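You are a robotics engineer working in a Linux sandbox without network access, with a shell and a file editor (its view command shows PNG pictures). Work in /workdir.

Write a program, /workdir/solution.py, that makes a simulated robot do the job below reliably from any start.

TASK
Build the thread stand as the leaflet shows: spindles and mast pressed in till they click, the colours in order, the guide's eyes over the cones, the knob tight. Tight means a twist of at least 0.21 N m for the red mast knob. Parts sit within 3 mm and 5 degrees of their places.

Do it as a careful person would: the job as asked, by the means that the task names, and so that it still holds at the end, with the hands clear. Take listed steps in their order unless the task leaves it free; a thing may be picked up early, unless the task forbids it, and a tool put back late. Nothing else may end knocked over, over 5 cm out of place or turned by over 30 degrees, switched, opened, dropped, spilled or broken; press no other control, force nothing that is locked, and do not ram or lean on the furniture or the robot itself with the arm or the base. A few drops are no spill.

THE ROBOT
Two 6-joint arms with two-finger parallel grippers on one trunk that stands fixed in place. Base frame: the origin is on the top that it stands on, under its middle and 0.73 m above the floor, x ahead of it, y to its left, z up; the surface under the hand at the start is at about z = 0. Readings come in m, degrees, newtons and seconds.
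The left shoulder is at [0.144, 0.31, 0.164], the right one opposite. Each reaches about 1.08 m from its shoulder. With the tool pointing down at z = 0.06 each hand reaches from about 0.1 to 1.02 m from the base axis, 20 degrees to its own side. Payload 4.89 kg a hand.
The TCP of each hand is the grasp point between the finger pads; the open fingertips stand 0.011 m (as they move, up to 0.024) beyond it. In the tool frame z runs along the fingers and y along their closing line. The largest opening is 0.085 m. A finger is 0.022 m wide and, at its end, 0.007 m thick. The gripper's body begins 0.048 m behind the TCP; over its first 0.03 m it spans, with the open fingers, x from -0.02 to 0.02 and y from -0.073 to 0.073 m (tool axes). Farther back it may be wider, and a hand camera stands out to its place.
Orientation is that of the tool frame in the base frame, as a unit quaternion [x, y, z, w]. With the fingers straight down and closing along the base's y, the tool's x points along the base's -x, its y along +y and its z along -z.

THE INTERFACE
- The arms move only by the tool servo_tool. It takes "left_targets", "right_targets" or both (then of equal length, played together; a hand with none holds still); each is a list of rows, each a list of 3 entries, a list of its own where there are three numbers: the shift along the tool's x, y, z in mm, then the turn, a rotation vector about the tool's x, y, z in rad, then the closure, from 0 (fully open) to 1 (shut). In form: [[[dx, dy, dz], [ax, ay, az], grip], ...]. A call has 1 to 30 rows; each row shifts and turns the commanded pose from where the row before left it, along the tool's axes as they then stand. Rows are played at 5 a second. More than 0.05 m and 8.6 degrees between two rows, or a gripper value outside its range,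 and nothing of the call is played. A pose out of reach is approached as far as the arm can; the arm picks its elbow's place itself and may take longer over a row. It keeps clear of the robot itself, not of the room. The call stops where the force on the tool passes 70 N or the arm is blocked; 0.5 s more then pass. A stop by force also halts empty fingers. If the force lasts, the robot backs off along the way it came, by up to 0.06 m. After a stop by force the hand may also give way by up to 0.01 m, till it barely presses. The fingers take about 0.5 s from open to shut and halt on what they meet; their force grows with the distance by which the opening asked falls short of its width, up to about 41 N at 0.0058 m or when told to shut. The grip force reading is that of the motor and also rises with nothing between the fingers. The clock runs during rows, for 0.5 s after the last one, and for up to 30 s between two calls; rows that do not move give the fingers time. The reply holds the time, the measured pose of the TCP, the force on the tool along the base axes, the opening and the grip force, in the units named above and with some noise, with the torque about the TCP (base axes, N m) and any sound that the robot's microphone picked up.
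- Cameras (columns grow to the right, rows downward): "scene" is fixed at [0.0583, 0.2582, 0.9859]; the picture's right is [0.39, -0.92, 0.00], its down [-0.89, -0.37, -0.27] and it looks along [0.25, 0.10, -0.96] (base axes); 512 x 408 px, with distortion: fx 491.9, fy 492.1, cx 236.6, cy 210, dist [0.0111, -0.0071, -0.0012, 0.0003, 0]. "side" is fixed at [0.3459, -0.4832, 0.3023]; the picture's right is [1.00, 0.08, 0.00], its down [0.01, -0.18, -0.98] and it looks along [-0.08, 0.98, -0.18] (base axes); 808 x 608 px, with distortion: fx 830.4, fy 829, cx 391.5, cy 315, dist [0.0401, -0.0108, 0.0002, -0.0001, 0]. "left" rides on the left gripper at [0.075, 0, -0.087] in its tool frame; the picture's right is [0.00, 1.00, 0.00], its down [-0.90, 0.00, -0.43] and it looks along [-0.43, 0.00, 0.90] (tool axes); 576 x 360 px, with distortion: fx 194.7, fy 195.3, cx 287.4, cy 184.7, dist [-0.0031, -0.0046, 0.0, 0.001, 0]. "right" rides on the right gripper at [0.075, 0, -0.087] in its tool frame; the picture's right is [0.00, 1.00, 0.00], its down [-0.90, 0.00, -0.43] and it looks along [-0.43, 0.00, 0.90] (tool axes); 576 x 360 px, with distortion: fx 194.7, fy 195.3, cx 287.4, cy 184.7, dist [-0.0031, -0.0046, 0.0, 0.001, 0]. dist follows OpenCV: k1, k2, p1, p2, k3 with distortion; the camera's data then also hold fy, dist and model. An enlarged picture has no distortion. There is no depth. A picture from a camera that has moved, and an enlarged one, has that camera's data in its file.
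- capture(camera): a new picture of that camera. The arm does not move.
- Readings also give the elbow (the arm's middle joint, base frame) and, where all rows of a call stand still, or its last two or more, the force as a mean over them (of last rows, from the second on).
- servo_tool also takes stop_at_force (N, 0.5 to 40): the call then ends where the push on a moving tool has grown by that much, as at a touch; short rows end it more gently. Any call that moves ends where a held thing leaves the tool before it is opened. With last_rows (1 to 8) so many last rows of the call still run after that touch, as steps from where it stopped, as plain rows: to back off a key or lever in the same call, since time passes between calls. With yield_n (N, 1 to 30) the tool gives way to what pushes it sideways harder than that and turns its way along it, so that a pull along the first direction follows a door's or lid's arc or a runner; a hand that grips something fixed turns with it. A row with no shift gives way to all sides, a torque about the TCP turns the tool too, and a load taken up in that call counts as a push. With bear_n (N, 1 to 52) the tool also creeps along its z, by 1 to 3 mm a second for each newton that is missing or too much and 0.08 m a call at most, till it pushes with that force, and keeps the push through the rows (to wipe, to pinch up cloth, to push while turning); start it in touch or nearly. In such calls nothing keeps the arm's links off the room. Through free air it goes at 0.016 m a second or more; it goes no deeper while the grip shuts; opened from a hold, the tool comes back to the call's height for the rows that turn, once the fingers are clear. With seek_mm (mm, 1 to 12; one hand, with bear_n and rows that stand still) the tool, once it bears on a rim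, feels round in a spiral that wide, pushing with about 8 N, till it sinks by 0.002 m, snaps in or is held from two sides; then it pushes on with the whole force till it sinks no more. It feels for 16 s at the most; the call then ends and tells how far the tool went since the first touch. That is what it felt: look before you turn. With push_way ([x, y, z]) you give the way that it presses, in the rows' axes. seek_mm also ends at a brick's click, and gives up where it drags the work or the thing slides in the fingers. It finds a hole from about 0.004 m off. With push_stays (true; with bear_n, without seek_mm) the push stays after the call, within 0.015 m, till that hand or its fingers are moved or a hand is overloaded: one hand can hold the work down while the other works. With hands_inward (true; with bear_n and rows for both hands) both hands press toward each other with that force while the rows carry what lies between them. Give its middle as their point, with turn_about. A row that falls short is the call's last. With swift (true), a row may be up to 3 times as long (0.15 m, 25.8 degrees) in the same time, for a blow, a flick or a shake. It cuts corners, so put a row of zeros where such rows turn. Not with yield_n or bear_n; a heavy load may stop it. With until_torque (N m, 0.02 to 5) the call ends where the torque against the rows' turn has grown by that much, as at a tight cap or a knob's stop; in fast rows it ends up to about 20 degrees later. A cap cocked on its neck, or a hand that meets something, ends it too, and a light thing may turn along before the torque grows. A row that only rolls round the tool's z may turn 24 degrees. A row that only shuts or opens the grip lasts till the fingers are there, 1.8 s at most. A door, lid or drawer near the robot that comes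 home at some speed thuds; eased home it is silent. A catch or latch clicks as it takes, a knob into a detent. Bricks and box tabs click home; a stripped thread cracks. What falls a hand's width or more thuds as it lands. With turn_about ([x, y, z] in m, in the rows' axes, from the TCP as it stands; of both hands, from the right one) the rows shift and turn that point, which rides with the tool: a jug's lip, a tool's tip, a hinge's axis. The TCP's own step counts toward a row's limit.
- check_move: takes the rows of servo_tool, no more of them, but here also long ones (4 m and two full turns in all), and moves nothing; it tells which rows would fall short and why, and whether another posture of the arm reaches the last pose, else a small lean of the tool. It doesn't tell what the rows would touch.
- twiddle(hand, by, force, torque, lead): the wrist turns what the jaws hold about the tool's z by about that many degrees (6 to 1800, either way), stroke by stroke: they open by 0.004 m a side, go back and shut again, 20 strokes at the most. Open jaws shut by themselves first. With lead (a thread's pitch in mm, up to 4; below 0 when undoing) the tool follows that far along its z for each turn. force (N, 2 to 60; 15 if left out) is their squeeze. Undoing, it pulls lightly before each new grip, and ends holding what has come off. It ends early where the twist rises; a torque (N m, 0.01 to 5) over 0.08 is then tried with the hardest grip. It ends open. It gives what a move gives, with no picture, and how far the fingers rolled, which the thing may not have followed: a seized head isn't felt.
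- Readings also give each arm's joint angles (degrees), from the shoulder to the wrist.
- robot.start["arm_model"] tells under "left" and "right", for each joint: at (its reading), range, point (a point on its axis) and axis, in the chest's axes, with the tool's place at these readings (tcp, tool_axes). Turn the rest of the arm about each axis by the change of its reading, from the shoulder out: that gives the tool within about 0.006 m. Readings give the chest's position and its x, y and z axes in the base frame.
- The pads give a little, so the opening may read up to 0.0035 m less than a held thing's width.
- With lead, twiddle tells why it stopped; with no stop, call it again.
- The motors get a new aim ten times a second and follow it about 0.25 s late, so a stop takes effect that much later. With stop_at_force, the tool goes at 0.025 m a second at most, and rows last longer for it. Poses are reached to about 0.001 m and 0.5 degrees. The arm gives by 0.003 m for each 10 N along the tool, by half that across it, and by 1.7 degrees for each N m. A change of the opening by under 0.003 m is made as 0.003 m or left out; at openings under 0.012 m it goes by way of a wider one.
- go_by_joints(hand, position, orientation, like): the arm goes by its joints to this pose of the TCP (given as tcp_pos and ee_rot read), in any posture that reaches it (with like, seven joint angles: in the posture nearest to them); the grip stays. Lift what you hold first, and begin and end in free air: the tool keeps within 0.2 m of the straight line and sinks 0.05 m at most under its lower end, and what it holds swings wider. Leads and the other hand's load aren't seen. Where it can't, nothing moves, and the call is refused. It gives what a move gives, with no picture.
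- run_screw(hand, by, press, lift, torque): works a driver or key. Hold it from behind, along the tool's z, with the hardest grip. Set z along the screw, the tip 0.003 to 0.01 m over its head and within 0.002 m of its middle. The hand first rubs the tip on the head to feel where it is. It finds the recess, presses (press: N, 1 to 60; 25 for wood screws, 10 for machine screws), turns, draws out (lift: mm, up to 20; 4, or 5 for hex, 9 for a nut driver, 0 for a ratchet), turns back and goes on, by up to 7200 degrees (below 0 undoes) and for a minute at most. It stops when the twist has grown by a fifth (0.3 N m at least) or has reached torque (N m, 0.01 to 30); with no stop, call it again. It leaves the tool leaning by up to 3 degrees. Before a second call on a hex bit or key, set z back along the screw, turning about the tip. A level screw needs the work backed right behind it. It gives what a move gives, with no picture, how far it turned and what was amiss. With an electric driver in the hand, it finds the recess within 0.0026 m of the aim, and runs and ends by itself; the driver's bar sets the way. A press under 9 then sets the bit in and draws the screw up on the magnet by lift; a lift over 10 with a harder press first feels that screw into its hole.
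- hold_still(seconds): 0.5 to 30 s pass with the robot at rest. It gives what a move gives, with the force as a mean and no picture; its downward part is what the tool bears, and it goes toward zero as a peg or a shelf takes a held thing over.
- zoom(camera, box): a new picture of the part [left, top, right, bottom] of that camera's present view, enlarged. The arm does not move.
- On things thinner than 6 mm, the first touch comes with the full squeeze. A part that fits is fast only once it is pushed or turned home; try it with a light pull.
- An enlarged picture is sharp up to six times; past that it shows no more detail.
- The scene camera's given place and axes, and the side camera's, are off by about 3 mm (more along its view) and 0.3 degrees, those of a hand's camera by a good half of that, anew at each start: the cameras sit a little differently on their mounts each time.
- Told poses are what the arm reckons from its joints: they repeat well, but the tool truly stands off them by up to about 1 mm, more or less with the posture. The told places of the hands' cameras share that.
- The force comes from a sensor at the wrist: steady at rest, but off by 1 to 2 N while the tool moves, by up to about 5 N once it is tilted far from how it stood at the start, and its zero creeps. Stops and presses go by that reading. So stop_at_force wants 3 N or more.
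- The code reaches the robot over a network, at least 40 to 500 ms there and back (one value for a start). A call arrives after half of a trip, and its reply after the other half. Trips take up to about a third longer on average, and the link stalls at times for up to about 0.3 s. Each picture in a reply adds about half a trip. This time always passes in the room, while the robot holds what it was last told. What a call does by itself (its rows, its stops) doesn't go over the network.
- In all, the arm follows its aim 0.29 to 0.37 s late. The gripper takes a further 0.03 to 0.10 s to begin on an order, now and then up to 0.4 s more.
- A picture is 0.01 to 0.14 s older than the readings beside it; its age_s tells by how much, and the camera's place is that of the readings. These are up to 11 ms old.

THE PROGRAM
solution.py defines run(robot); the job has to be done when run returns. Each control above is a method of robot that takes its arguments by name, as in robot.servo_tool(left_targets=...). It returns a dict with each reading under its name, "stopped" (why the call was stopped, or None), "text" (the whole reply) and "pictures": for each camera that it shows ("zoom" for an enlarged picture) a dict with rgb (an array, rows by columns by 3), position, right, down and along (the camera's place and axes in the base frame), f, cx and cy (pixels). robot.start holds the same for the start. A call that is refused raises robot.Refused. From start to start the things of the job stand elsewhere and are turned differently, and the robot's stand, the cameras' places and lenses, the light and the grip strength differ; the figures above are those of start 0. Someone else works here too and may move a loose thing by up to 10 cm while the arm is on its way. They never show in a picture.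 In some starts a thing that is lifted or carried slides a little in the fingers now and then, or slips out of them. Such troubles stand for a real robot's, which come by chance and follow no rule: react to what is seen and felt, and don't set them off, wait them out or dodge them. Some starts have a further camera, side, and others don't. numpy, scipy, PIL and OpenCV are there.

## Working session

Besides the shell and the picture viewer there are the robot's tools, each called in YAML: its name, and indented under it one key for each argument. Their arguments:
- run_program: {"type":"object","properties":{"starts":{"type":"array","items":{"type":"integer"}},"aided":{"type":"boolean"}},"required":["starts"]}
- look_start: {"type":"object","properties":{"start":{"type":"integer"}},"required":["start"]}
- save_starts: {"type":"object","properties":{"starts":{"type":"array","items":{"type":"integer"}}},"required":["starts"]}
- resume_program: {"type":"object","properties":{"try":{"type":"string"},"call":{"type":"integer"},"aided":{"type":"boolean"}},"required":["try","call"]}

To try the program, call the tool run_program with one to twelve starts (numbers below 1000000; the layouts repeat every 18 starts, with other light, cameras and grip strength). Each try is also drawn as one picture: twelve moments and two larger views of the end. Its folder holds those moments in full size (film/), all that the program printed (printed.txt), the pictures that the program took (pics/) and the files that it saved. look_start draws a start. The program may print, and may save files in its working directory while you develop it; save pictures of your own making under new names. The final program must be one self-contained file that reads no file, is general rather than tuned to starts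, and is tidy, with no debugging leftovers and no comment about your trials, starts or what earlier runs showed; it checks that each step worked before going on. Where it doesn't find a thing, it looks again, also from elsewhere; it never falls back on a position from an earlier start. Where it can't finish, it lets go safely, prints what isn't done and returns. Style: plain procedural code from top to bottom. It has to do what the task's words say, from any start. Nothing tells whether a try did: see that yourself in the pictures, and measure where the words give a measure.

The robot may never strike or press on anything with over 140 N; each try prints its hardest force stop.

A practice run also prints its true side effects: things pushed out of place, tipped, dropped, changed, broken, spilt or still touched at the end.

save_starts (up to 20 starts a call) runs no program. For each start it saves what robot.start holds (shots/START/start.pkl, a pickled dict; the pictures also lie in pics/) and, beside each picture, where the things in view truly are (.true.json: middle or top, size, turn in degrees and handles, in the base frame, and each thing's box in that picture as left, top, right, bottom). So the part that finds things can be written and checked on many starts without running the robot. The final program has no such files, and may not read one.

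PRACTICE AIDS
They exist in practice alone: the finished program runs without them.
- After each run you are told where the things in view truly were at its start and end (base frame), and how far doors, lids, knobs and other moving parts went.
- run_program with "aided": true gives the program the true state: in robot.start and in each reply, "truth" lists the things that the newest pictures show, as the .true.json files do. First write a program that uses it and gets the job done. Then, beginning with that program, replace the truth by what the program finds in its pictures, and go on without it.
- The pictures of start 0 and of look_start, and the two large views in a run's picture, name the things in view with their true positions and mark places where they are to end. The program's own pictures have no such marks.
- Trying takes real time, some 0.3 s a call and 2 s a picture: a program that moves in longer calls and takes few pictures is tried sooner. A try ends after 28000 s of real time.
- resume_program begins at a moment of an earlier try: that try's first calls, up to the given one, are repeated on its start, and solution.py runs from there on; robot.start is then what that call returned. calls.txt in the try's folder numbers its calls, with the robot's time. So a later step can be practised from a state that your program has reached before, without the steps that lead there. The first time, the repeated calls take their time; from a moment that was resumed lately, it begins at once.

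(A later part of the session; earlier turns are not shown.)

```bash
cd /workdir && cat src/65_search* src/66_finding* src/67_watching*
```

```text
# ---------------------------------------------------------------- searching for shapes
# Views are laid onto level planes. Edges that truly lie in a plane fall on one another there, whatever the view.

def blind_spots(view):
    """Where in a view the robot hides the room."""
    columns, rows = np.meshgrid(*[np.arange(1.5, n, 4) for n in view["size"]])
    rays = np.stack([columns - view["middle"][0], rows - view["middle"][1], 0 * rows + view["f"]], -1) / view["f"]
    covered = hidden(apply(view["camera"], 0.2 * rays.reshape(-1, 3)), view["camera"][:3, 3], view["hiders"])
    covered = cv2.resize(covered.reshape(rows.shape).astype(np.uint8), tuple(view["size"].tolist()))
    return cv2.dilate(covered | view["mask"], np.ones((7, 7), np.uint8))


def make_chart(views, low=(-0.14, -0.65), high=(0.82, 0.85), cell=0.0025):
    size = [cv2.getOptimalDFTSize(int((b - a) / cell)) for a, b in zip(low, high)]
    spots = np.stack(np.meshgrid(*[a + cell * np.arange(n) for a, n in zip(low, size)], [0], indexing="ij"), -1)[:, :, 0]
    sources = []
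    for view in views:
        blur = max(0.3, 0.35 * cell * view["f"] / view["camera"][2, 3])
        image = cv2.GaussianBlur(100 * np.log(view["image"].clip(0) + 15), (0, 0), blur)
        sources.append((view, image, 1 - blind_spots(view).astype(np.float32)))
    return dict(views=views, sources=sources, spots=spots.astype(np.float32), cell=cell, layers={})


def edge_layer(chart, height):
    """The edges in one plane as complex numbers whose angle is twice that of the edge's normal."""
    total, weights = 0, 0.25
    for view, image, is_open in chart["sources"]:
        pixels, depth = project(view, chart["spots"] + Z * height)
        pixels = pixels.astype(np.float32)
        flat = cv2.remap(image, pixels, None, cv2.INTER_LINEAR, borderMode=cv2.BORDER_REPLICATE)
        slope = (cv2.Scharr(flat, -1, 0, 1) + 1j * cv2.Scharr(flat, -1, 1, 0)) / 32
        edges = (slope * slope).sum(2)
        edges /= np.maximum(np.abs(edges), 1.3 * cv2.GaussianBlur(np.abs(edges), (0, 0), 1.5)) + 25
        detail = (view["f"] * chart["cell"]) ** 2 * max(view["camera"][2, 3] - height, 0) / np.maximum(depth, 0.02) ** 3
        weight = cv2.remap(is_open, pixels, None, cv2.INTER_NEAREST) * (depth > 0.03) * np.minimum(detail, 1.5)
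        total, weights = total + weight * edges, weights + weight
    return (total / weights).astype(np.complex64)


def search(chart, s, yaws=(0,), count=6):
    """The likeliest places of a shape that stands on the table, as (score, pose), best first."""
    points, tangents = edges_of(s, 50 * Z)
    apart = max(0.02, np.linalg.norm(points[:, :2], axis=1).max())
    shares = np.mean([~hidden(points, turn(Z, a) @ (Z + 0.5 * X), s["solids"]) for a in np.arange(6) * np.pi / 3], 0)
    level = (np.abs(tangents[:, 2]) < 0.3) & (shares > 0.2)
    points, tangents, shares = points[level], tangents[level], shares[level] ** 2
    heights, size = np.round(points[:, 2] / 0.004).astype(int), chart["spots"].shape[:2]
    for height in set(heights) - set(chart["layers"]):
        layer = edge_layer(chart, height * 0.004)
        parts = np.dstack([layer.real, layer.imag])
        parts = cv2.GaussianBlur(parts, (0, 0), 0.6) - cv2.GaussianBlur(parts, (0, 0), 5)
        chart["layers"][height] = fft2(parts[..., 0] + 1j * parts[..., 1])
    best, best_yaw = np.full(size, -1.0), np.zeros(size)
    for yaw in yaws:
        R, spectrum = turn(Z, yaw * DEG), 0
        cells = np.round(points @ R.T / chart["cell"]).astype(int)[:, :2] % size
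        values = -shares * (tangents @ R.T @ [1, 1j, 0]) ** 2 / shares.sum()
        for height in set(heights):
            stamp, here = np.zeros(size, np.complex64), heights == height
            np.add.at(stamp, tuple(cells[here].T), values[here])
            spectrum = spectrum + chart["layers"][height] * fft2(stamp).conj()
        score = ifft2(spectrum).real
        best, best_yaw = np.maximum(best, score), np.where(score > best, yaw, best_yaw)
    found = []
    for _ in range(count):
        cell = np.unravel_index(best.argmax(), size)
        found.append((best[cell], pose(chart["spots"][cell], turn(Z, best_yaw[cell] * DEG))))
        best[np.linalg.norm(chart["spots"] - chart["spots"][cell], axis=2) < apart] = -1
    return found


# ---------------------------------------------------------------- finding the things on the table

REDNESS = {"knob": (0.22, 1), "pink cone": (0.135, 0.7), "cream cone": (-0.07, 0.135), "teal cone": (-1, -0.07)}
YAWS = {"base": range(0, 360, 5), "rack": range(0, 180, 3), "guide": range(0, 360, 6), "leaflet": range(-104, -75, 2)}
LEVEL = (8, 8, 0.01, 0.01, 0.01, 5)


def has_colour(name, T, views):
    low, high = REDNESS.get(name, (-1, 1))
    return low < redness(shape_of(name), T, views) < high


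def slid_to_fit(name, T, views):
    """Slides a wide thing along its x till its ends lie on the strongest edges."""
    s = shape_of(name)
    ends = np.abs(s["tangents"][:, 0]) < 0.5
    ends = shape(s["points"][ends], s["tangents"][ends])

    def contrast(A):
        seen = [(view, *visible_edges(view, moved(ends, A))[:2]) for view in views]
        powers = [seek_edges(view, *edge_pixels(view, p, t)[:2], 2)[1] for view, p, t in seen if len(p)]
        return sum(np.minimum(power, 20).sum() for power in powers)

    places = sorted((T @ pose(X * x) for x in np.arange(-0.3, 0.3, 0.004)), key=contrast, reverse=True)
    return next((A for A in places[:12] if has_place(name, A, 0.012)), T)


def candidates(name, chart, rest=np.eye(4), yaws=None):
    """Places where the chart shows the thing, as (certainty, pose), best first."""
    kind, views, found = kind_of(name), chart["views"], []
    s, around = assembly(name) if kind == "base" else shape_of(name), solids_around(*family(name))
    for score, T in search(chart, moved(s, rest), yaws or YAWS.get(kind, (0,)), 4 if kind in YAWS else 8):
        if score > 0.13 and kind == "leaflet":
            T = slid_to_fit(name, fit(s, T, views, (0.01, 8, 0.01, 0.01, 0.01, 2), (5, 3), axes=T[:3, :3]), views)
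        if score > 0.13 and has_place(name, T @ rest):
            T = fit(moved(s, rest), T, views, LEVEL, (4, 2.5, 1.5), around) @ rest
            if has_colour(name, T, views) and has_place(name, T):
                found.append((score * agreement(s, T, views, around)[0], T))
    return sorted(found, key=lambda f: -f[0])


def find_wall(views):
    """The wall's foot is the strongest long line on the robot's left."""
    chart = make_chart(views, (0, 0.44), (0.6, 0.95))
    lines = -edge_layer(chart, 0).real.mean(0)
    ROOM["wall"] = float(chart["spots"][0, (lines - cv2.GaussianBlur(lines[None], (0, 0), 6)[0]).argmax(), 1])


def find_things(views, least):
    """Notes afresh each thing that the views show with at least this certainty."""
    THINGS.clear()
    chart = make_chart(views)
    for name in ON_TABLE:
        found = candidates(name, chart)
        log("find", name, [(round(c, 2), show(T)) for c, T in found[:2]])  #D
        if found and found[0][0] > (0.06 if name in BYSTANDERS else least):
            note(name, found[0][1])


def fill_rack(views):
    """Tells at which end of the rack the mast stands; the spindles stand in the other holes."""
    upper = join(bar(14, 14, 110, 200, 4), bar(10, 10, 200, 216))

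    def mast_shows(T):
        first = T @ rack_seats("mast")[0]["T"]
        return agreement(upper, fit(upper, first, views, (2, 2, 0.01, 0.01, 0.01, 0.01), (3, 2)), views)[0]

    note("rack", max((THINGS["rack"]["T"] @ spin(yaw) for yaw in (0, 180)), key=mast_shows))
    for name, seat in zip((*SPINDLES, "mast"), rack_seats("spindle") + rack_seats("mast")):
        note(name, seat_pose(seat), "rack")


# ---------------------------------------------------------------- keeping track of the things

STANDING = (4, 4, 0.5, 0.1, 0.1, 3)


def best_fit(name, starts, view, spread, **options):
    """The best fit of a thing, with what sits on it, from several first guesses: agreement, share in sight, pose."""
    s, around = assembly(name), solids_around(*family(name))
    lobes = (0, 15, -15) if name == "knob" else (0,)
    fits = [fit(s, T @ spin(yaw), [view], spread, others=around, **options) for T in starts for yaw in lobes]
    return max(((*agreement(s, T, [view], around), T) for T in fits), key=lambda found: found[0] * found[1] ** 0.2)


def locate(hand, name, T, spread=STANDING, least=0.5):
    """The pose of a thing that should be near T, from an enlarged picture; None if that does not show it there."""
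    view = take_close(hand, corners_of(moved(assembly(name), T)))
    share, sights, found = best_fit(name, [T], view, spread)
    snap("locate", name, view, T, found, share, sights)  #D
    return found if share > least and sights > 0.15 and has_colour(name, found, [view]) else None


def confirm(hand, name):
    """Makes sure of a thing's pose before the hand works on it."""
    T = locate(hand, name, THINGS[name]["T"])
    if T is None:
        lose(name)
        raise Trouble(f"the {name} is not where it was")
    note(name, T, THINGS[name]["on"])


def look_around(hand):
    """Makes sure that the loose things near a hand are still where they were."""
    view = take(hand)
    for name in standing():
        T = THINGS[name]["T"]
        near = np.linalg.norm((T - tool_pose(hand))[:2, 3]) < 0.2
        if near and THINGS[name]["on"] is None and kind_of(name) != "leaflet":
            share, sights, found = best_fit(name, [T], view, STANDING, reaches=(3, 2, 1.2))
            log("  around", name, f"{share:.2f} {sights:.2f} {distance(T, found) / MM:.1f}")  #D
            if sights > 0.5 and share > 0.55:
                note(name, found)
            elif sights > 0.4:
                confirm(hand, name)


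def table_spots(near):
    """Points all over the table's working part, nearest first."""
    spots = [np.array([x, y, 0]) for x in (0.08, 0.26, 0.44) for y in np.arange(ROOM["wall"] - 0.12, -0.3, -0.2)]
    return sorted((spot for spot in spots if block_gaps(spot, SHAPES["robot"]["blocks"]) > 0),
                  key=lambda spot: np.linalg.norm(spot - near))


def find_again(name, seats, looks):
    """Looks for a thing in these seats and on the table, first from where the hand is, then from elsewhere."""
    last, hand, views, eyes = THINGS[name]["T"], STATE["busy"], [], []
    spots = 2 * [last[:3, 3] * [1, 1, 0]] + table_spots(last[:3, 3])
    for look in range(looks):
        hand = look_at(spots.pop(0), 0.24, eyes) if look and spots else hand
        if hand is None:
            continue
        views = views[-2:] + [take(hand)]
        for seat in seats:
            if not sitter(seat) and locate(hand, name, seat_pose(seat), SEATED, 0.6) is not None:
                return note(name, seat_pose(seat), seat["on"])
        chart = make_chart(views + [take("scene")])
        places = sorted((place for rest, yaws in rests(name) for place in candidates(name, chart, rest, yaws)),
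                        key=lambda place: -place[0])
        log("  places", name, [(round(c, 2), show(T)) for c, T in places[:4]])  #D
        for certainty, T in places[:4]:
            T = spun_like(T, last, 180) if name == "rack" else T
            if in_sight(views[-1], T[None, :3, 3])[0] and distance(T, views[-1]["camera"]) < 0.5:
                found = locate(hand, name, T, least=0.6)
                if found is not None:
                    return note(name, found)
            elif certainty > 0.15 and look % 2 == 0:
                spots.insert(0, T[:3, 3])


def rests(name):
    """The poses in which a thing can rest on the table, each with the turns worth trying."""
    return [(np.eye(4), None)]


def find_lost(seats):
    """Finds what is lost from view; seats tells for a part where it may have come to sit."""
    for name in [name for name, thing in THINGS.items() if thing["lost"] and thing["on"] is None]:
        needed = name not in BYSTANDERS and (name != "rack" or "mast" not in family("base"))
        find_again(name, seats.get(name, []) + rack_seats(name), 16 if needed else 3)
        if THINGS[name]["lost"] and needed:
            raise Trouble(f"the {name} is nowhere to be seen")
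        if THINGS[name]["lost"]:
            del THINGS[name]


def survey(start):
    """Looks all around from where the hands start, finds how the cameras sit, and finds the things."""
    views = [mask_arms(make_view(name, start["pictures"][name])) for name in (*HANDS, "scene")]
    find_wall(views)
    for hand in HANDS:
        T = shifted(tool_pose(hand), Z * max(0.34 - tool_pose(hand)[2, 3], 0))
        slide(hand, T, 0.03)
        for roll in (115, -115, 0):
            with suppress(Trouble):
                travel(hand, T @ spin(roll))
                views.append(take(hand))
    find_things([view for view in views if view["name"] in HANDS], 0.12)
    marks = [name for name in THINGS if kind_of(name) != "leaflet"]
    calibrate([shape_of(name) for name in marks], [THINGS[name]["T"] for name in marks], views, 1, (7, 5, 3.5, 2.5, 1.5))
    find_things(views, 0.17)
    find_wall(views)
    for name in ON_TABLE:
        if name not in THINGS and name not in BYSTANDERS:
            THINGS[name] = dict(T=pose((0.3, ROOM["wall"] - 0.35, 0)), on=None, lost=True)
    find_lost({})
    fill_rack([view for view in views if view["name"] in HANDS] + [take(STATE["busy"])])
    corners = np.vstack([corners_of(placed_shape(name)) for name in standing(BYSTANDERS)])
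    ROOM["area"] = cv2.convexHull(corners[:, :2].astype(np.float32))


def calibrate_closely(hand):
    """Finds more exactly how a hand's camera sits, from three near views of the base."""
    eyes, views = [], []
    while len(views) < 3 and look_at(THINGS["base"]["T"][:3, 3], 0.18, eyes, [hand]):
        confirm(hand, "base")
        views.append(take_close(hand, corners_of(placed_shape("base"))))
        views[-1]["hiders"] += solids_around(*family("base"))
    if len(views) > 1:
        note("base", calibrate([assembly("base")], [THINGS["base"]["T"]], views, 0.5, (3, 2, 1.2, 0.8, 0.6))[0])
    log("mount", hand, len(views), np.round(twist_between(np.eye(4), MOUNTS[hand]) / np.repeat([MM, DEG], 3), 2))  #D
    STATE["calibrated"].add(hand)
```

```bash
cd /workdir && cat src/70_grips* src/80_handling*
```

```text
# ---------------------------------------------------------------- choosing grips
# Per kind, in mm: how low on it the fingertips reach, its width there and its top; then the turn (degrees) that
# leaves it the same. A grip is the tool's pose in the part's frame.

GRIPS = {
    "spindle": dict(floor=58, width=10, top=90, same=15),
    "holder": dict(floor=6.5, width=33, top=36, same=15),
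    "cone": dict(floor=66, width=43, top=108, same=15),
    "mast": dict(floor=172, width=14, top=228, same=90),
    "guide": dict(floor=3, width=25, top=18, same=360),
    "knob": dict(floor=4, width=30, top=20, same=15),
}
TILTS = (0, 15, 30, -15, 45, -30, 60, -45)
LIFT, HOVER = 0.04, 0.035      # how far a part is lifted to be free, and how high it is brought over a seat's rim


def grip_of(name, yaw, tilt):
    """The grip that is turned about the part's axis and tilted off it, the camera's side rising."""
    g, sine, cosine = GRIPS[kind_of(name)], abs(np.sin(tilt * DEG)), np.cos(tilt * DEG)
    depth = 4 + 8 * sine
    point = Z * (g["floor"] + depth * cosine + 11 * sine) * MM
    return facing(point, yaw * DEG, tilt * DEG) @ pose(Z * (depth * MM - fingertip(g["width"] * MM)))


def open_for(name):
    return (GRIPS[kind_of(name)]["width"] + 18) * MM


def backed(name, T, more=0.0):
    """The tool's pose drawn back from a grip till the fingers are well clear of the part."""
    g = GRIPS[kind_of(name)]
    return T @ pose(-Z * ((g["top"] - g["floor"] + 22) * MM + more))


def room_along(scene, *poses):
    path = straight(scene["hand"], *poses, step=0.025)
    return -1.0 if path is None else clearance(scene, path).min()


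def room_cost(room):
    return np.inf if room < 2.5 * MM else max(0.016 - room, 0) ** 2 / 0.008 ** 2


def grip_cost(scene, name, T, rise):
    """The cost of the tightness for open fingers that come to or leave T, and for closed ones up to rise above it."""
    scene = dict(scene, opening=open_for(name), load=None)
    room = room_along(scene, backed(name, T), T)
    if room > 0:
        room = min(room, room_along(dict(scene, opening=GRIPS[kind_of(name)]["width"] * MM), T, shifted(T, Z * rise)))
    return room_cost(room)


def ready_pose(hand, name, T):
    """Where the hand waits before it goes in to the grip at T: drawn back to cruising height if there is room."""
    scene, near = setting(hand, alone=True, opening=open_for(name)), backed(name, T)
    poses = [backed(name, T, more) for more in np.linspace(max(cruise() + 0.03 - near[2, 3], 0), 0, 4)]
    return next((A for A in poses if room_along(scene, A, near) > 0.008), near)


def roll_cost(hand, T, q):
    return np.abs(solve_joints(hand, T) - q)[3:].sum() / 20


def yaws_for(name):
    return (90, 270) if name == "guide" else range(0, 360, GRIPS[kind_of(name)]["same"])


def can_take(name):
    """Whether there is room for any grip on a part where it stands."""
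    scenes = [setting(hand, [name], alone=True) for hand in HANDS]
    return any(grip_cost(scene, name, THINGS[name]["T"] @ grip_of(name, yaw, tilt), LIFT) < 2
               for tilt in TILTS for scene in scenes for yaw in yaws_for(name))


def ways_to_carry(name, start, seat):
    """Yields ways (hand, grip, goal) to take a part at start and to lower it into a seat, the best first."""
    same, ways = GRIPS[kind_of(name)]["same"], []
    tiers = [(abs(tilt) / 30 + 0.3 * (tilt < 0) + 0.7 * (hand != STATE["busy"]), hand, tilt)
             for hand in HANDS for tilt in TILTS]
    if name == "knob" and seat["on"]:      # it is screwed on about the tool's axis, which needs room all around
        tiers = [(toll + sum(min(grip_cost(setting(hand, [name], alone=True), name, seat_pose(seat) @ grip_of(name, yaw, 0), 0), 3)
                             for yaw in range(0, 360, 45)), hand, 0) for toll, hand, tilt in tiers if tilt == 0]
    for toll, hand, tilt in sorted(tiers):
        while ways and ways[0][0] < toll:
            yield ways.pop(0)[1:]
        scene, at_goal = setting(hand, [name], alone=True), {}
        for yaw in yaws_for(name):
            grip = grip_of(name, yaw, tilt)
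            cost, options = toll + grip_cost(scene, name, start @ grip, LIFT), []
            for extra in range(0, 360, same) if cost < np.inf else ():
                goal, key = seat_pose(seat) @ spin(extra), (yaw + extra) % 360
                if key not in at_goal:
                    at_goal[key] = grip_cost(scene, name, goal @ grip, seat["depth"] + HOVER)
                if at_goal[key] < np.inf:
                    effort = (roll_cost(hand, start @ grip, joints(hand))
                              + roll_cost(hand, goal @ grip, solve_joints(hand, start @ grip)))
                    options.append((cost + at_goal[key] + effort, hand, grip, goal))
            ways += sorted(options, key=lambda way: way[0])[:1]
        ways.sort(key=lambda way: way[0])
    yield from (way[1:] for way in ways)


def choose_way(name, seat):
    """The best hand and grip with which the whole trip to a seat can be made; None if there is none."""
    for hand, grip, goal in islice(ways_to_carry(name, THINGS[name]["T"], seat), 12):
        taking, giving = THINGS[name]["T"] @ grip, goal @ grip
        ready, lifted = ready_pose(hand, name, taking), shifted(taking, Z * LIFT)
        hover = shifted(giving, Z * (seat["depth"] + HOVER))
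        make_way(hand, [ready, taking, hover, giving])
        laden = setting(hand, [name], opening=GRIPS[kind_of(name)]["width"] * MM, load=(kind_of(name), inverse(grip)))
        paths = [path_to(setting(hand, opening=open_for(name)), tool_pose(hand), ready),
                 straight(hand, ready, taking, lifted), path_to(laden, lifted, hover), straight(hand, hover, giving)]
        log("  way", name, hand, f"tilt {180 - lean_of(grip) / DEG:.0f}", [p is not None for p in paths])  #D
        if all(path is not None for path in paths) and in_reach(hand, paths):
            return hand, grip
    return None


def free_seats(name):
    """Places where a part can be set down for a while: holes of the rack, or the roomiest spots among the parts."""
    if kind_of(name) in ("spindle", "mast"):
        return [seat for seat in rack_seats(name) if not sitter(seat)]
    spots = [(x, y, 0) for x in np.arange(0.1, 0.55, 0.035) for y in np.arange(-0.1, ROOM["wall"] - 0.1, 0.035)
             if cv2.pointPolygonTest(ROOM["area"], (x, y), True) > 0.02]
    blocks, seats = blocks_around(name) + SHAPES["robot"]["blocks"], []
    for spot, yaw in product(spots, range(0, 360, 90) if name == "guide" else (0,)):
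        T = pose(spot, THINGS["base"]["T"][:3, :3]) @ spin(yaw)
        room = block_gaps(corners_of(moved(shape_of(name), T)), blocks).min()
        if room > 0.02 and distance(T, THINGS[name]["T"]) > 0.02:
            seats.append((distance(T, THINGS["base"]["T"]) - 8 * min(room, 0.07), dict(on=None, T=T, depth=0.0)))
    return [seat for _, seat in sorted(seats, key=lambda option: option[0])]


# ---------------------------------------------------------------- taking a part

def reach_for(hand, name, grip):
    """Brings the open fingers around a part, looking at it on the way."""
    planned = THINGS[name]["T"]

    def target():
        return spun_like(THINGS[name]["T"], planned, 1 if GRIPS[kind_of(name)]["same"] < 90 else 360) @ grip

    STATE["opening"][hand] = open_for(name)
    travel(hand, ready_pose(hand, name, target()))
    look_around(hand)
    if distance(tool_pose(hand), backed(name, target())) > 0.015:
        confirm(hand, name)
        slide(hand, backed(name, target()))
    confirm(hand, name)
    if distance(THINGS[name]["T"], planned) > 0.007:
        raise Trouble(f"the {name} has moved")
    settle(hand, backed(name, target()))
    if slide(hand, target(), 0.005, stop_at_force=5)["stopped"]:
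        settle(hand, backed(name, tool_pose(hand), 0.01))
        raise Trouble(f"the fingers met something on the way to the {name}")
    settle(hand, target())


def pick(hand, name, grip):
    """Takes a part and lifts it free."""
    reach_for(hand, name, grip)
    width = GRIPS[kind_of(name)]["width"] * MM
    STATE["opening"][hand] = set_fingers(hand, 0)[hand + "_width"]
    if abs(STATE["opening"][hand] - width) > 4 * MM:
        set_fingers(hand, open_for(name))
        settle(hand, backed(name, tool_pose(hand)))
        lose(name)
        raise Trouble(f"the fingers did not close on the {name} as they should")
    inside = inverse(tool_pose(hand)) @ THINGS[name]["T"]
    inside[1, 3] -= apply(inside, pinch_point(name))[1]
    STATE["held"][hand] = dict(name=name, grip=inside, width=width)
    note(name, THINGS[name]["T"])
    slide(hand, shifted(tool_pose(hand), Z * LIFT), 0.01)


def pinch_point(name):
    return Z * (GRIPS[kind_of(name)]["floor"] + 8) * MM


def measure_grip(hand):
    """Finds how the part sits in the fingers: as it did, or slid and swung between the pads."""
    load, tool = STATE["held"][hand], tool_pose(hand)
    name, T = load["name"], tool @ load["grip"]
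    view = take_close(hand, corners_of(moved(shape_of(name), T)), 0.02)
    options = dict(axes=tool[:3, :3], pivot=pinch_point(name))
    share, sights, found = best_fit(name, [T], view, (1.5, 0.5, 1, 0.1, 1, 0.1), **options)
    snap("grip", name, view, T, found, share, sights)  #D
    pinch = pose(apply(T, pinch_point(name)), tool[:3, :3])
    guesses = [shifted(pinch @ pose(X * aside * MM, turn(Y, swing * DEG)) @ inverse(pinch) @ T, -Z * down * MM)
               for aside, swing, down in product(range(-9, 10, 3), range(-18, 19, 3), range(-9, 31, 3))]
    guesses = likeliest(shape_of(name), guesses, view, 8)
    slid = best_fit(name, guesses, view, (4, 0.5, 4, 0.1, 4, 0.1), **options)
    snap("slid", name, view, T, slid[2], *slid[:2])  #D
    if slid[0] > max(share + 0.1, 0.6):
        share, sights, found = slid
    if share > 0.45:
        load["grip"] = inverse(tool) @ found


def likeliest(s, guesses, view, count):
    """The guesses at a shape's pose whose edges fall most nearly on edges of the picture."""
    T = guesses[len(guesses) // 2]
    points, tangents = edges_of(moved(s, T), view["camera"][:3, 3])
    shown = ~hidden(points, view["camera"][:3, 3], moved(s, T)["solids"])
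    points, tangents = apply(inverse(T), points[shown]), tangents[shown] @ T[:3, :3]
    slope = ((view["gx"] + 1j * view["gy"]) ** 2).sum(2)
    slope /= np.abs(slope) + 6 * view["grain"] ** 2
    field = cv2.GaussianBlur(np.dstack([slope.real, slope.imag]), (0, 0), 0.8 * MM * view["f"] / distance(T, view["camera"]))

    def score(A):
        pixels, normals, _ = edge_pixels(view, apply(A, points), tangents @ A[:3, :3].T)
        return (sample(field, pixels[:, None])[:, 0] @ [1, 1j] * (normals @ [1, -1j]) ** 2).real.mean()

    return sorted(guesses, key=score, reverse=True)[:count]


# ---------------------------------------------------------------- setting a part into its seat

SEATED = (1.5, 1.5, 1, 1, 1, 2)


def carry_over(hand, seat):
    """Takes the held part to above a seat; returns the seat as spun to suit the arm, or None if there is no way."""
    load = STATE["held"][hand]
    name, grip, rise = load["name"], inverse(load["grip"]), seat["depth"] + HOVER
    scene, options = setting(hand, alone=True), []
    for extra in range(0, 360, GRIPS[kind_of(name)]["same"]):
        T = seat_pose(seat) @ spin(extra) @ grip
        cost = grip_cost(scene, name, T, rise)
        if cost < np.inf and (name != "knob" or not seat["on"] or lean_of(T) > 174 * DEG):
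            options.append((cost + roll_cost(hand, T, joints(hand)), extra, T))
    for _, extra, T in sorted(options, key=lambda option: option[0])[:6]:
        make_way(hand, [T, shifted(T, Z * rise)])
        paths = [path_to(setting(hand), tool_pose(hand), shifted(T, Z * rise)), straight(hand, shifted(T, Z * rise), T)]
        if paths[0] is not None and in_reach(hand, paths):
            follow(hand, paths[0], shifted(T, Z * rise))
            return dict(seat, T=seat["T"] @ spin(extra))
    return None


def tool_over(hand, seat, height):
    """The tool's pose that holds its part at this height over a seat."""
    return shifted(seat_pose(seat), Z * height) @ inverse(STATE["held"][hand]["grip"])


def height_over(hand, seat):
    return (tool_pose(hand) @ STATE["held"][hand]["grip"] - seat_pose(seat))[2, 3]


def lower(hand, seat, force):
    """Lowers the held part till it meets this force, slowly at the rim and at the bottom."""
    heights = [height_over(hand, seat)]
    while heights[-1] > -3 * MM:
        heights.append(heights[-1] - (2 if min(abs(heights[-1] - seat["depth"]), heights[-1]) < 8 * MM else 5) * MM)
    play(hand, [shifted(tool_pose(hand), Z * (height - heights[0])) for height in heights[1:]] or [tool_pose(hand)],
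         stop_at_force=force)
    log("  lowered to", round(height_over(hand, seat) / MM, 1))  #D


def push_down(hand, force, rows, **options):
    play(hand, rows * [tool_pose(hand)], bear_n=force, push_way=(-tool_pose(hand)[2, :3]).tolist(), **options)


def insert(hand, seat):
    """Lines the held part up with a seat by sight and lowers it to the bottom."""
    name = STATE["held"][hand]["name"]
    look_around(hand)
    for height in (HOVER, 5 * MM):
        settle(hand, tool_over(hand, seat, seat["depth"] + height)) if height < HOVER else None
        if seat["on"]:
            confirm(hand, seat["on"])
        measure_grip(hand)
    settle(hand, tool_over(hand, seat, seat["depth"] + 4 * MM))
    lower(hand, seat, 4)
    if seat["on"] and height_over(hand, seat) > 2.5 * MM:
        if height_over(hand, seat) > seat["depth"] - 4 * MM or name == "guide":
            push_down(hand, 10, 2, seek_mm=4)
        lower(hand, seat, 8)
    if seat["on"] and height_over(hand, seat) > 2.5 * MM:
        settle(hand, shifted(tool_pose(hand), Z * (seat["depth"] + HOVER - height_over(hand, seat))))
        raise Trouble(f"the {name} did not go in")


def let_go(hand, seat):
    """Opens the fingers, draws them back and checks that the part is in its seat."""
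    load = STATE["held"].pop(hand)
    name = load["name"]
    note(name, seat_pose(seat), seat["on"])
    set_fingers(hand, open_for(name))
    settle(hand, backed(name, tool_pose(hand), 0.01))
    T = locate(hand, name, seat_pose(seat), SEATED)
    if T is None or distance(T, seat_pose(seat)) > 3.5 * MM:
        lose(name)
        raise Trouble(f"the {name} does not sit where it was put")
    if name == "guide" or not seat["on"]:
        note(name, T, seat["on"])


def move(name, seat):
    """Takes a part, unless a hand has it already, and lowers it into a seat; returns the seat as spun, or None."""
    if not hand_with(name):
        way = choose_way(name, seat)
        if way is None:
            return None
        if way[0] not in STATE["calibrated"]:
            calibrate_closely(way[0])
        pick(way[0], name, way[1])
        measure_grip(way[0])
    spun = carry_over(hand_with(name), seat)
    if spun:
        insert(hand_with(name), spun)
    return spun


def foreseen(steps, work):
    """What work() gives in the room as it will be after these steps."""
    now = dict(THINGS)
    for names, seat in steps:
        for name in [name for name in names if THINGS[name]["on"] != "base"][:1]:
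            THINGS[name] = dict(T=seat_pose(seat), on="base", lost=False)
    result = work()
    THINGS.update(now)
    return result


def set_aside(name, then=None, steps=()):
    """Sets a part down in a free place from which, after these steps, it can be taken on to the seat then."""
    seats = (seat for seat in free_seats(name)[:12]
             if then is None or foreseen(steps, lambda: next(ways_to_carry(name, seat_pose(seat), then), None)))
    spun = next(filter(None, (move(name, seat) for seat in seats)), None)
    if spun is None:
        raise Trouble(f"there is no way to move the {name}")
    let_go(hand_with(name), spun)


def bring(name, seat):
    """Lowers a part into its seat, by way of a free place where one grip does not serve both ends."""
    spun = move(name, seat)
    if spun is None:
        set_aside(name, seat)
        spun = move(name, seat)
    if spun is None:
        raise Trouble(f"there is no way to bring the {name} to its seat")
    return spun
```

```bash
cd /workdir && cat src/85_fastening* src/90_job* dev/log.py build.sh lg.sh fk.sh dev/sn.py dev/fake.py; ls runs
```

```text
# ---------------------------------------------------------------- pressing home and tightening

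def clicked():
    return any(word in STATE["heard"] for word in ("snap", "click"))


def over_top(name, heading, tilt):
    """The tool's pose in which the shut fingers' lowest edge touches the middle of a part's top."""
    top = apply(THINGS[name]["T"], Z * GRIPS[kind_of(name)]["top"] * MM)
    return facing(top, heading * DEG, tilt * DEG) @ pose((0.01 * np.sign(tilt), 0, -fingertip(0)))


def press_home(name):
    """Presses on a part's top with shut fingers, ever harder, till it clicks."""
    options = []
    for hand in HANDS:
        scene = setting(hand, [name], alone=True, opening=0.0)
        for heading, tilt in product(range(0, 360, 20), (0, 15, 30, -15)):
            T = over_top(name, heading, tilt)
            cost = room_cost(room_along(scene, shifted(T, Z * 0.025), shifted(T, -Z * 0.004)))
            if cost < np.inf:
                cost += abs(tilt) / 15 + 1.5 * (hand != STATE["busy"]) + roll_cost(hand, T, joints(hand))
                options.append((cost, hand, heading, tilt))
    if not options:
        raise Trouble(f"there is no way to press on the {name}")
    _, hand, heading, tilt = min(options)
    make_way(hand, [over_top(name, heading, tilt)])
    if hand not in STATE["calibrated"]:
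        calibrate_closely(hand)
    travel(hand, shifted(over_top(name, heading, tilt), Z * 0.025))
    confirm(hand, "base")
    set_fingers(hand, 0)
    T = over_top(name, heading, tilt)
    settle(hand, shifted(T, Z * 0.006))
    if slide(hand, shifted(T, -Z * 0.004), 0.002, stop_at_force=4)["stopped"]:
        for force in (15, 25, 35, 45, 52):
            if not clicked() and tool_pose(hand)[2, 3] > T[2, 3] - 0.004:
                push_down(hand, force, 6)
    settle(hand, shifted(T, Z * 0.03))
    if not clicked():
        raise Trouble(f"the {name} did not click")


def twist_on(hand):
    """Grips the knob and rolls it slowly on till it resists; returns the torque that it took, and opens."""
    set_fingers(hand, 0)
    rest, T = STATE["reading"][hand + "_wrist_torque"][2], tool_pose(hand)
    reply = play(hand, [T @ spin(1.5 * (i + 1)) for i in range(30)], until_torque=0.3)
    set_fingers(hand, open_for("knob"))
    log("  twist", rest, reply[hand + "_wrist_torque"], reply["stopped"])  #D
    return abs(reply[hand + "_wrist_torque"][2] - rest)


def tighten(seat):
    """Screws the knob down on the guide; seat is where it sits when it is tight."""
    hand = hand_with("knob")
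    if hand:
        note("knob", tool_pose(hand) @ STATE["held"].pop(hand)["grip"], "base")
    else:
        hand, grip, _ = next(ways_to_carry("knob", THINGS["knob"]["T"], seat), (None, None, None))
        if hand is None:
            raise Trouble("there is no way to the knob")
        make_way(hand, [THINGS["knob"]["T"] @ grip])
        reach_for(hand, "knob", grip)
    STATE["opening"][hand], torque = open_for("knob"), 0.0
    for _ in range(6):
        reply = call("twiddle", hand=hand, by=1800, force=15, torque=0.28, lead=1.0)
        if "torque asked" in reply["text"]:
            torque = twist_on(hand)
        if torque > 0.24 or reply[hand + "_width"] < 0.03:
            break
    set_fingers(hand, open_for("knob"))
    settle(hand, backed("knob", tool_pose(hand), 0.01))
    note("guide", THINGS["base"]["T"] @ pose(np.array([0, MAST_Y, 216]) * MM), "base")
    note("knob", seat_pose(seat), "base")
    if locate(hand, "knob", seat_pose(seat), SEATED) is None:
        lose("knob")
        raise Trouble("the knob is not down on the guide")
    if torque <= 0.24:
        raise Trouble("the knob is not tight")


# ---------------------------------------------------------------- the job

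def list_steps():
    """The leaflet's steps as (parts that may be used, seat); the sockets far from the left arm are filled first."""
    def socket(i):
        return apply(THINGS["base"]["T"], np.array([SOCKET_X[i], SOCKET_Y, 0]) * MM)

    order = sorted(range(3), key=lambda i: -np.linalg.norm(socket(i) - STATE["arm"]["left"]["foot"]))
    return ([(SPINDLES, make_seat("base", (SOCKET_X[i], SOCKET_Y, 16), 34)) for i in order]
            + [(HOLDERS, make_seat("base", (SOCKET_X[i], SOCKET_Y, 34), 106)) for i in order]
            + [((CONES[i],), make_seat("base", (SOCKET_X[i], SOCKET_Y, 38), 106)) for i in order]
            + [(("mast",), make_seat("base", (0, MAST_Y, 16), 42)),
               (("guide",), make_seat("base", (0, MAST_Y, 216), 244)),
               (("knob",), make_seat("base", (0, MAST_Y, 240), 244))])


def next_part(names, seat):
    """Of like parts, the one that is in the seat or in a hand already, else the free one that is easiest to bring."""
    free = [name for name in names if THINGS[name]["on"] != "base"]
    begun = [name for name in names if hand_with(name) or name == sitter(seat)]
    if begun or len(free) < 2:
        return (begun + free + list(names))[0]
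    free.sort(key=lambda name: -distance(THINGS[name]["T"], pose(STATE["arm"]["left"]["foot"])))
    return next((name for name in free if next(ways_to_carry(name, THINGS[name]["T"], seat), None)), free[0])


def save_from_blocking(steps):
    """Sets aside each later part that the growing stand would put out of the hands' reach."""
    for i, ((name, *others), seat) in enumerate(steps):
        if i and not others and not foreseen(steps[:i], lambda: can_take(name)) and can_take(name):
            set_aside(name, seat, steps[:i])


def do_step(steps):
    names, seat = steps[0]
    find_lost({name: [seat] for name in names})
    name = next_part(names, seat)
    log("== step", name)  #D
    if THINGS[name]["on"] != "base":
        STATE["heard"] = ""
        spun = bring(name, seat)
        hand = hand_with(name)
        if kind_of(name) in ("spindle", "mast") and not clicked():
            slide(hand, shifted(tool_pose(hand), -Z * 0.007), 0.0015, stop_at_force=15)
        if name != "knob":
            let_go(hand, spun)
    if kind_of(name) in ("spindle", "mast") and not clicked():
        press_home(name)
    if name == "knob":
        tighten(make_seat("base", (0, MAST_Y, 234)))


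def persist(work, *arguments, attempts=7):
    """Does a piece of work, beginning it anew after a trouble; tells whether it got done."""
    for _ in range(attempts):
        try:
            work(*arguments)
            return True
        except (Trouble, STATE["robot"].Refused) as trouble:
            print(trouble)
            log("!! trouble", trouble)  #D
    return False


def withdraw():
    """Sets down what a hand still holds and raises both hands clear."""
    for hand in list(STATE["held"]):
        persist(set_aside, STATE["held"][hand]["name"], attempts=1)
    for hand in HANDS:
        path = way_out(setting(hand), joints(hand), 0.07)[1]
        if len(path) > 1:
            follow(hand, path, forward(hand, path[-1])[0][0])


def run(robot):
    dev_begin(robot)  #D
    STATE.update(robot=robot, reading=robot.start, opening={hand: 0.085 for hand in HANDS})
    read_arm_model(robot.start)
    read_cameras(robot.start)
    if not persist(survey, robot.start, attempts=1):
        return print("Not done: the parts were not all found, so nothing is built.")
    steps = list_steps()
    while steps:
        persist(save_from_blocking, steps, attempts=2)
        if not persist(do_step, steps):
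            break
        steps.pop(0)
    persist(withdraw, attempts=2)
    print("Not done: " + ", ".join(kind_of(names[0]) for names, _ in steps) if steps else "The thread stand is built.")


# ---- dev logging
import pickle, time
DEV = dict(n=0, truth={}, snaps=[], t0=time.time())
def show(T): return f"({T[0,3]*1e3:.1f},{T[1,3]*1e3:.1f},{T[2,3]*1e3:.1f}) y{yaw_of(T)/DEG:.1f} l{lean_of(T)/DEG:.1f}"
def log(*a):
    with open('log.txt', 'a') as f: print(*a, file=f)
def log_truth(truth):
    if isinstance(truth, dict): truth = sum([v if isinstance(v, list) else v['things'] for v in truth.values()], [])
    for t in truth or []:
        seen = DEV['truth'].setdefault(t['name'], [])
        key = np.r_[t['centre'], t.get('tilt', 0) * 5e-4]
        if not any(np.abs(key - k).max() < 0.0025 for k in seen):
            seen.append(key)
            if DEV['n'] > 16: log('      TRUE', t['name'], t['centre'], t['yaw'], t.get('tilt'))
def log_call(control, arguments, reply):
    DEV['n'] += 1
    log_truth(reply.get('truth'))
    if control in ('capture', 'zoom'): return
    if control == 'check_move':
        if 'fall short' in reply['text']: log('    check_move:', reply['text'][:300].replace('\n', ' '))
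        return
    h = arguments.get('hand') or next((k.split('_')[0] for k in arguments if k.endswith('_targets')), 'left')
    extra = [l[:110] for l in reply['text'].split('\n') if not l.startswith(('t:', 'left_', 'right_', 'chest', 'left joints', 'right joints', 'truth'))]
    extra = [l.split(';')[0].replace('the force on the tool changed by as much as was asked', 'FORCE') for l in extra]
    opts = {k: v for k, v in arguments.items() if not k.endswith('_targets') and k not in ('push_way', 'hand')}
    log(f"    #{DEV['n']} t{reply['t']:.0f} {h[0]} n{len(arguments.get(h + '_targets', []))}", opts or '', np.round(np.array(reply[h + '_tcp_pos']) * 1e3, 1).tolist(),
        'F', reply[h + '_ft_force'], f"w{reply[h + '_width'] * 1e3:.1f}", extra or '')
def snap(what, name, view, T0, T, share, sights):
    d = twist_between(T0, T) / np.repeat([MM, DEG], 3)
    log(f"  {what} #{DEV['n']} {name} a{share:.2f} s{sights:.2f} {show(T)} d{np.round(d, 1).tolist()}")
    slim = {k: v for k, v in view.items() if k not in ('gx', 'gy', 'image', 'mask')}
    slim['mask'] = cv2.imencode('.png', view['mask'])[1]
    with open('snaps.pkl', 'ab') as f:
        pickle.dump(dict(n=DEV['n'], what=what, name=name, view=slim, T0=T0, T=T, things={k: dict(v) for k, v in THINGS.items()}, room=dict(ROOM), mounts=dict(MOUNTS),
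                         held={k: dict(v) for k, v in STATE['held'].items()}, opening=dict(STATE['opening']), arm=STATE['arm'],
                         reading={k: v for k, v in STATE['reading'].items() if k not in ('pictures', 'truth')}), f)
def dev_begin(robot):
    log_truth(robot.start.get('truth'))
#!/bin/bash
# build.sh dev [extra] -> with logging;  build.sh final -> clean
cd /workdir
if [ "$1" = final ]; then cat src/*.py | grep -v '#D$' > solution.py; else cat src/*.py dev/log.py $2 > solution.py; fi
python -m py_compile solution.py && python -m pyflakes solution.py 2>/dev/null; wc -l solution.py
#!/bin/bash
sed -e 's/; the commanded pose now.*//' -e 's/the force on the tool changed by as much as was asked/FORCE/' $1/printed.txt | cut -c1-${2:-170}
#!/bin/bash
export OMP_NUM_THREADS=1 OPENBLAS_NUM_THREADS=1; cd /workdir
(timeout 560 python dev/fake.py 0 1 2 3 4 5 6 7 8 > /tmp/f1.txt 2>&1 &  timeout 560 python dev/fake.py 9 10 11 12 13 14 15 16 17 > /tmp/f2.txt 2>&1; wait); cat /tmp/f1.txt /tmp/f2.txt | cut -c1-${1:-300}
exec(open('/workdir/dev/off.py').read())
def snaps(run):
    out=[]
    with open(glob.glob(f'/workdir/runs/{run}*/snaps.pkl')[0],'rb') as f:
        while True:
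            try: out.append(dict(pickle.load(f),dir=f.name[:-9]))
            except EOFError: return out
def restore(s):
    """sets the globals as they were and gives the view"""
    THINGS.clear(); THINGS.update({k:dict(v) for k,v in s['things'].items()}); ROOM.update(s['room']); MOUNTS.update(s['mounts'])
    STATE.update(held={k:dict(v) for k,v in s['held'].items()},opening=dict(s['opening']),arm=s['arm'],reading=s['reading'])
    SHAPES.update(posts=fixed_posts(), plate=at(bar(196, 60, 80, 110), -23)); SHAPES["robot"] = join(SHAPES["posts"], SHAPES["plate"])
    v=dict(s['view']); k=sum(l.split()[-1] in('capture','zoom') and int(l.split()[0])<=s['n'] for l in open(s['dir']+'calls.txt')); fs=sorted((f for f in glob.glob(s['dir']+'pics/*.png') if '/000_' not in f),key=lambda f:int(f.split('/')[-1].split('_')[0]))[k-1:]
    m=make_view(v['name'],load(fs[0])); v.update(image=m['image'],gx=m['gx'],gy=m['gy'],mask=cv2.imdecode(v['mask'],0)); return v
OFF=1
def picture(s,T=None,k=1.0):
    v=restore(s); n=s['name']
    return overlay(v,[(assembly(n),s['T'] if T is None else T)],k,solids_around(*family(n)),f"#{s['n']} {s['what']} {n}")
if sys.argv[0].endswith('sn.py'):
    S=snaps(sys.argv[1]); want=list(map(int,sys.argv[2:])); ims=[picture(s) for s in S if s['n'] in want and s['what']!='slid']
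    sheet(ims,min(3,len(ims)),560)
exec(open('/workdir/dev/off.py').read())
OUT=[]
class Fake:
    class Refused(Exception): pass
    def __init__(s,st): s.start=st; s.r=dict(st); s.t=0
    def reply(s,**k): s.r=dict(s.r,t=s.t,stopped=None,text=''); return dict(s.r,**k)
    def servo_tool(s,**k):
        h='left' if 'left_targets' in k else 'right'; T=tool_pose(h); rows=k[h+'_targets']; assert 1<=len(rows)<=30
        for d,a,g in rows:
            assert np.linalg.norm(d)<=50 and np.linalg.norm(a)<=8.6*DEG,(d,a)
            T=T@pose(np.array(d)*MM,turn(a,1))
        if k.get('stop_at_force') and g==1 and h not in STATE['held']: T=shifted(T,Z*.004)
        s.t+=.7+.2*len(rows); q=solve_joints(h,T)
        if q is None: OUT.append('NOIK'); q=joints(h)
        w=.085*(1-g)
        if g==1:
            near=[n for n in THINGS if kind_of(n) in GRIPS and np.linalg.norm(apply(THINGS[n]['T'],pinch_point(n))-apply(T,Z*.015))<.02]
            w=STATE['held'][h]['width'] if h in STATE['held'] else GRIPS[kind_of(near[-1])]['width']*MM if near else 0
        s.r=dict(s.r); s.r.update({h+'_tcp_pos':T[:3,3].tolist(),h+'_ee_rot':Rotation.from_matrix(T[:3,:3]).as_quat().tolist(),h+'_joint angles':(np.insert(q,2,0)/DEG).tolist(),h+'_width':w})
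        if 'bear_n' in k: return s.reply(text='heard: snap')
        if k.get('stop_at_force') and g==1 and h not in STATE['held']: return s.reply(stopped='force')
        if 'until_torque' in k: return s.reply(**{h+'_wrist_torque':[0,0,.3]})
        return s.reply()
    def check_move(s,**k): assert len(next(iter(k.values())))<=30; return dict(text='')
    def twiddle(s,**k): s.t+=160; return s.reply(text='torque asked')
def locate(hand,name,T,*a,**k): return T
def look_around(h): pass
def measure_grip(h): pass
def calibrate_closely(hand):
    eyes=[]
    while len(eyes)<3 and look_at(THINGS["base"]["T"][:3,3],0.18,eyes,[hand]): pass
    if len(eyes)<3: OUT.append(f'cal{len(eyes)}')
    STATE['calibrated'].add(hand)
def survey(st):
    for h in HANDS: slide(h,shifted(tool_pose(h),Z*max(.34-tool_pose(h)[2,3],0)))
    ROOM["area"]=cv2.convexHull(np.vstack([corners_of(placed_shape(n)) for n in standing(BYSTANDERS)])[:,:2].astype(np.float32))
    TWEAK()
def TWEAK(): pass
def log(*a):
    if a[0]=='== step': OUT.append('|'+a[1][:2])
    if a[0]=='  way': OUT.append(a[2][0].upper()+a[3][5:]+('' if all(a[4]) else 'x'))
    if a[0]=='!! trouble': OUT.append('!')
_print=print
def print(*a): OUT.append('<'+str(a[0])+'>') if 'is built' not in str(a[0]) and '<'+str(a[0])+'>' not in OUT else None
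if sys.argv[0].endswith('fake.py'):
  for l in map(int,sys.argv[1:]):
    st=setup(l); ROOM['cameras'].clear(); OUT.clear(); t0=time.time(); r=Fake(st); run(r)
    _print(l,' '.join(OUT).replace(' |','|'),f'sim {r.t:.0f} cpu {time.time()-t0:.0f}',flush=True)
002_start1
003_start7
004_start0
005_start0
006_start4
007_start4
008_start4
009_start29
010_start30
011_start30
012_start18
012_start19
012_start20
012_start21
012_start22
012_start23
012_start24
012_start25
012_start26
013_start27
013_start28
013_start31
013_start32
013_start33
013_start34
013_start35
013_start47
013_start48
014_start0
015_start0
016_start15
017_start30
017_start36
```

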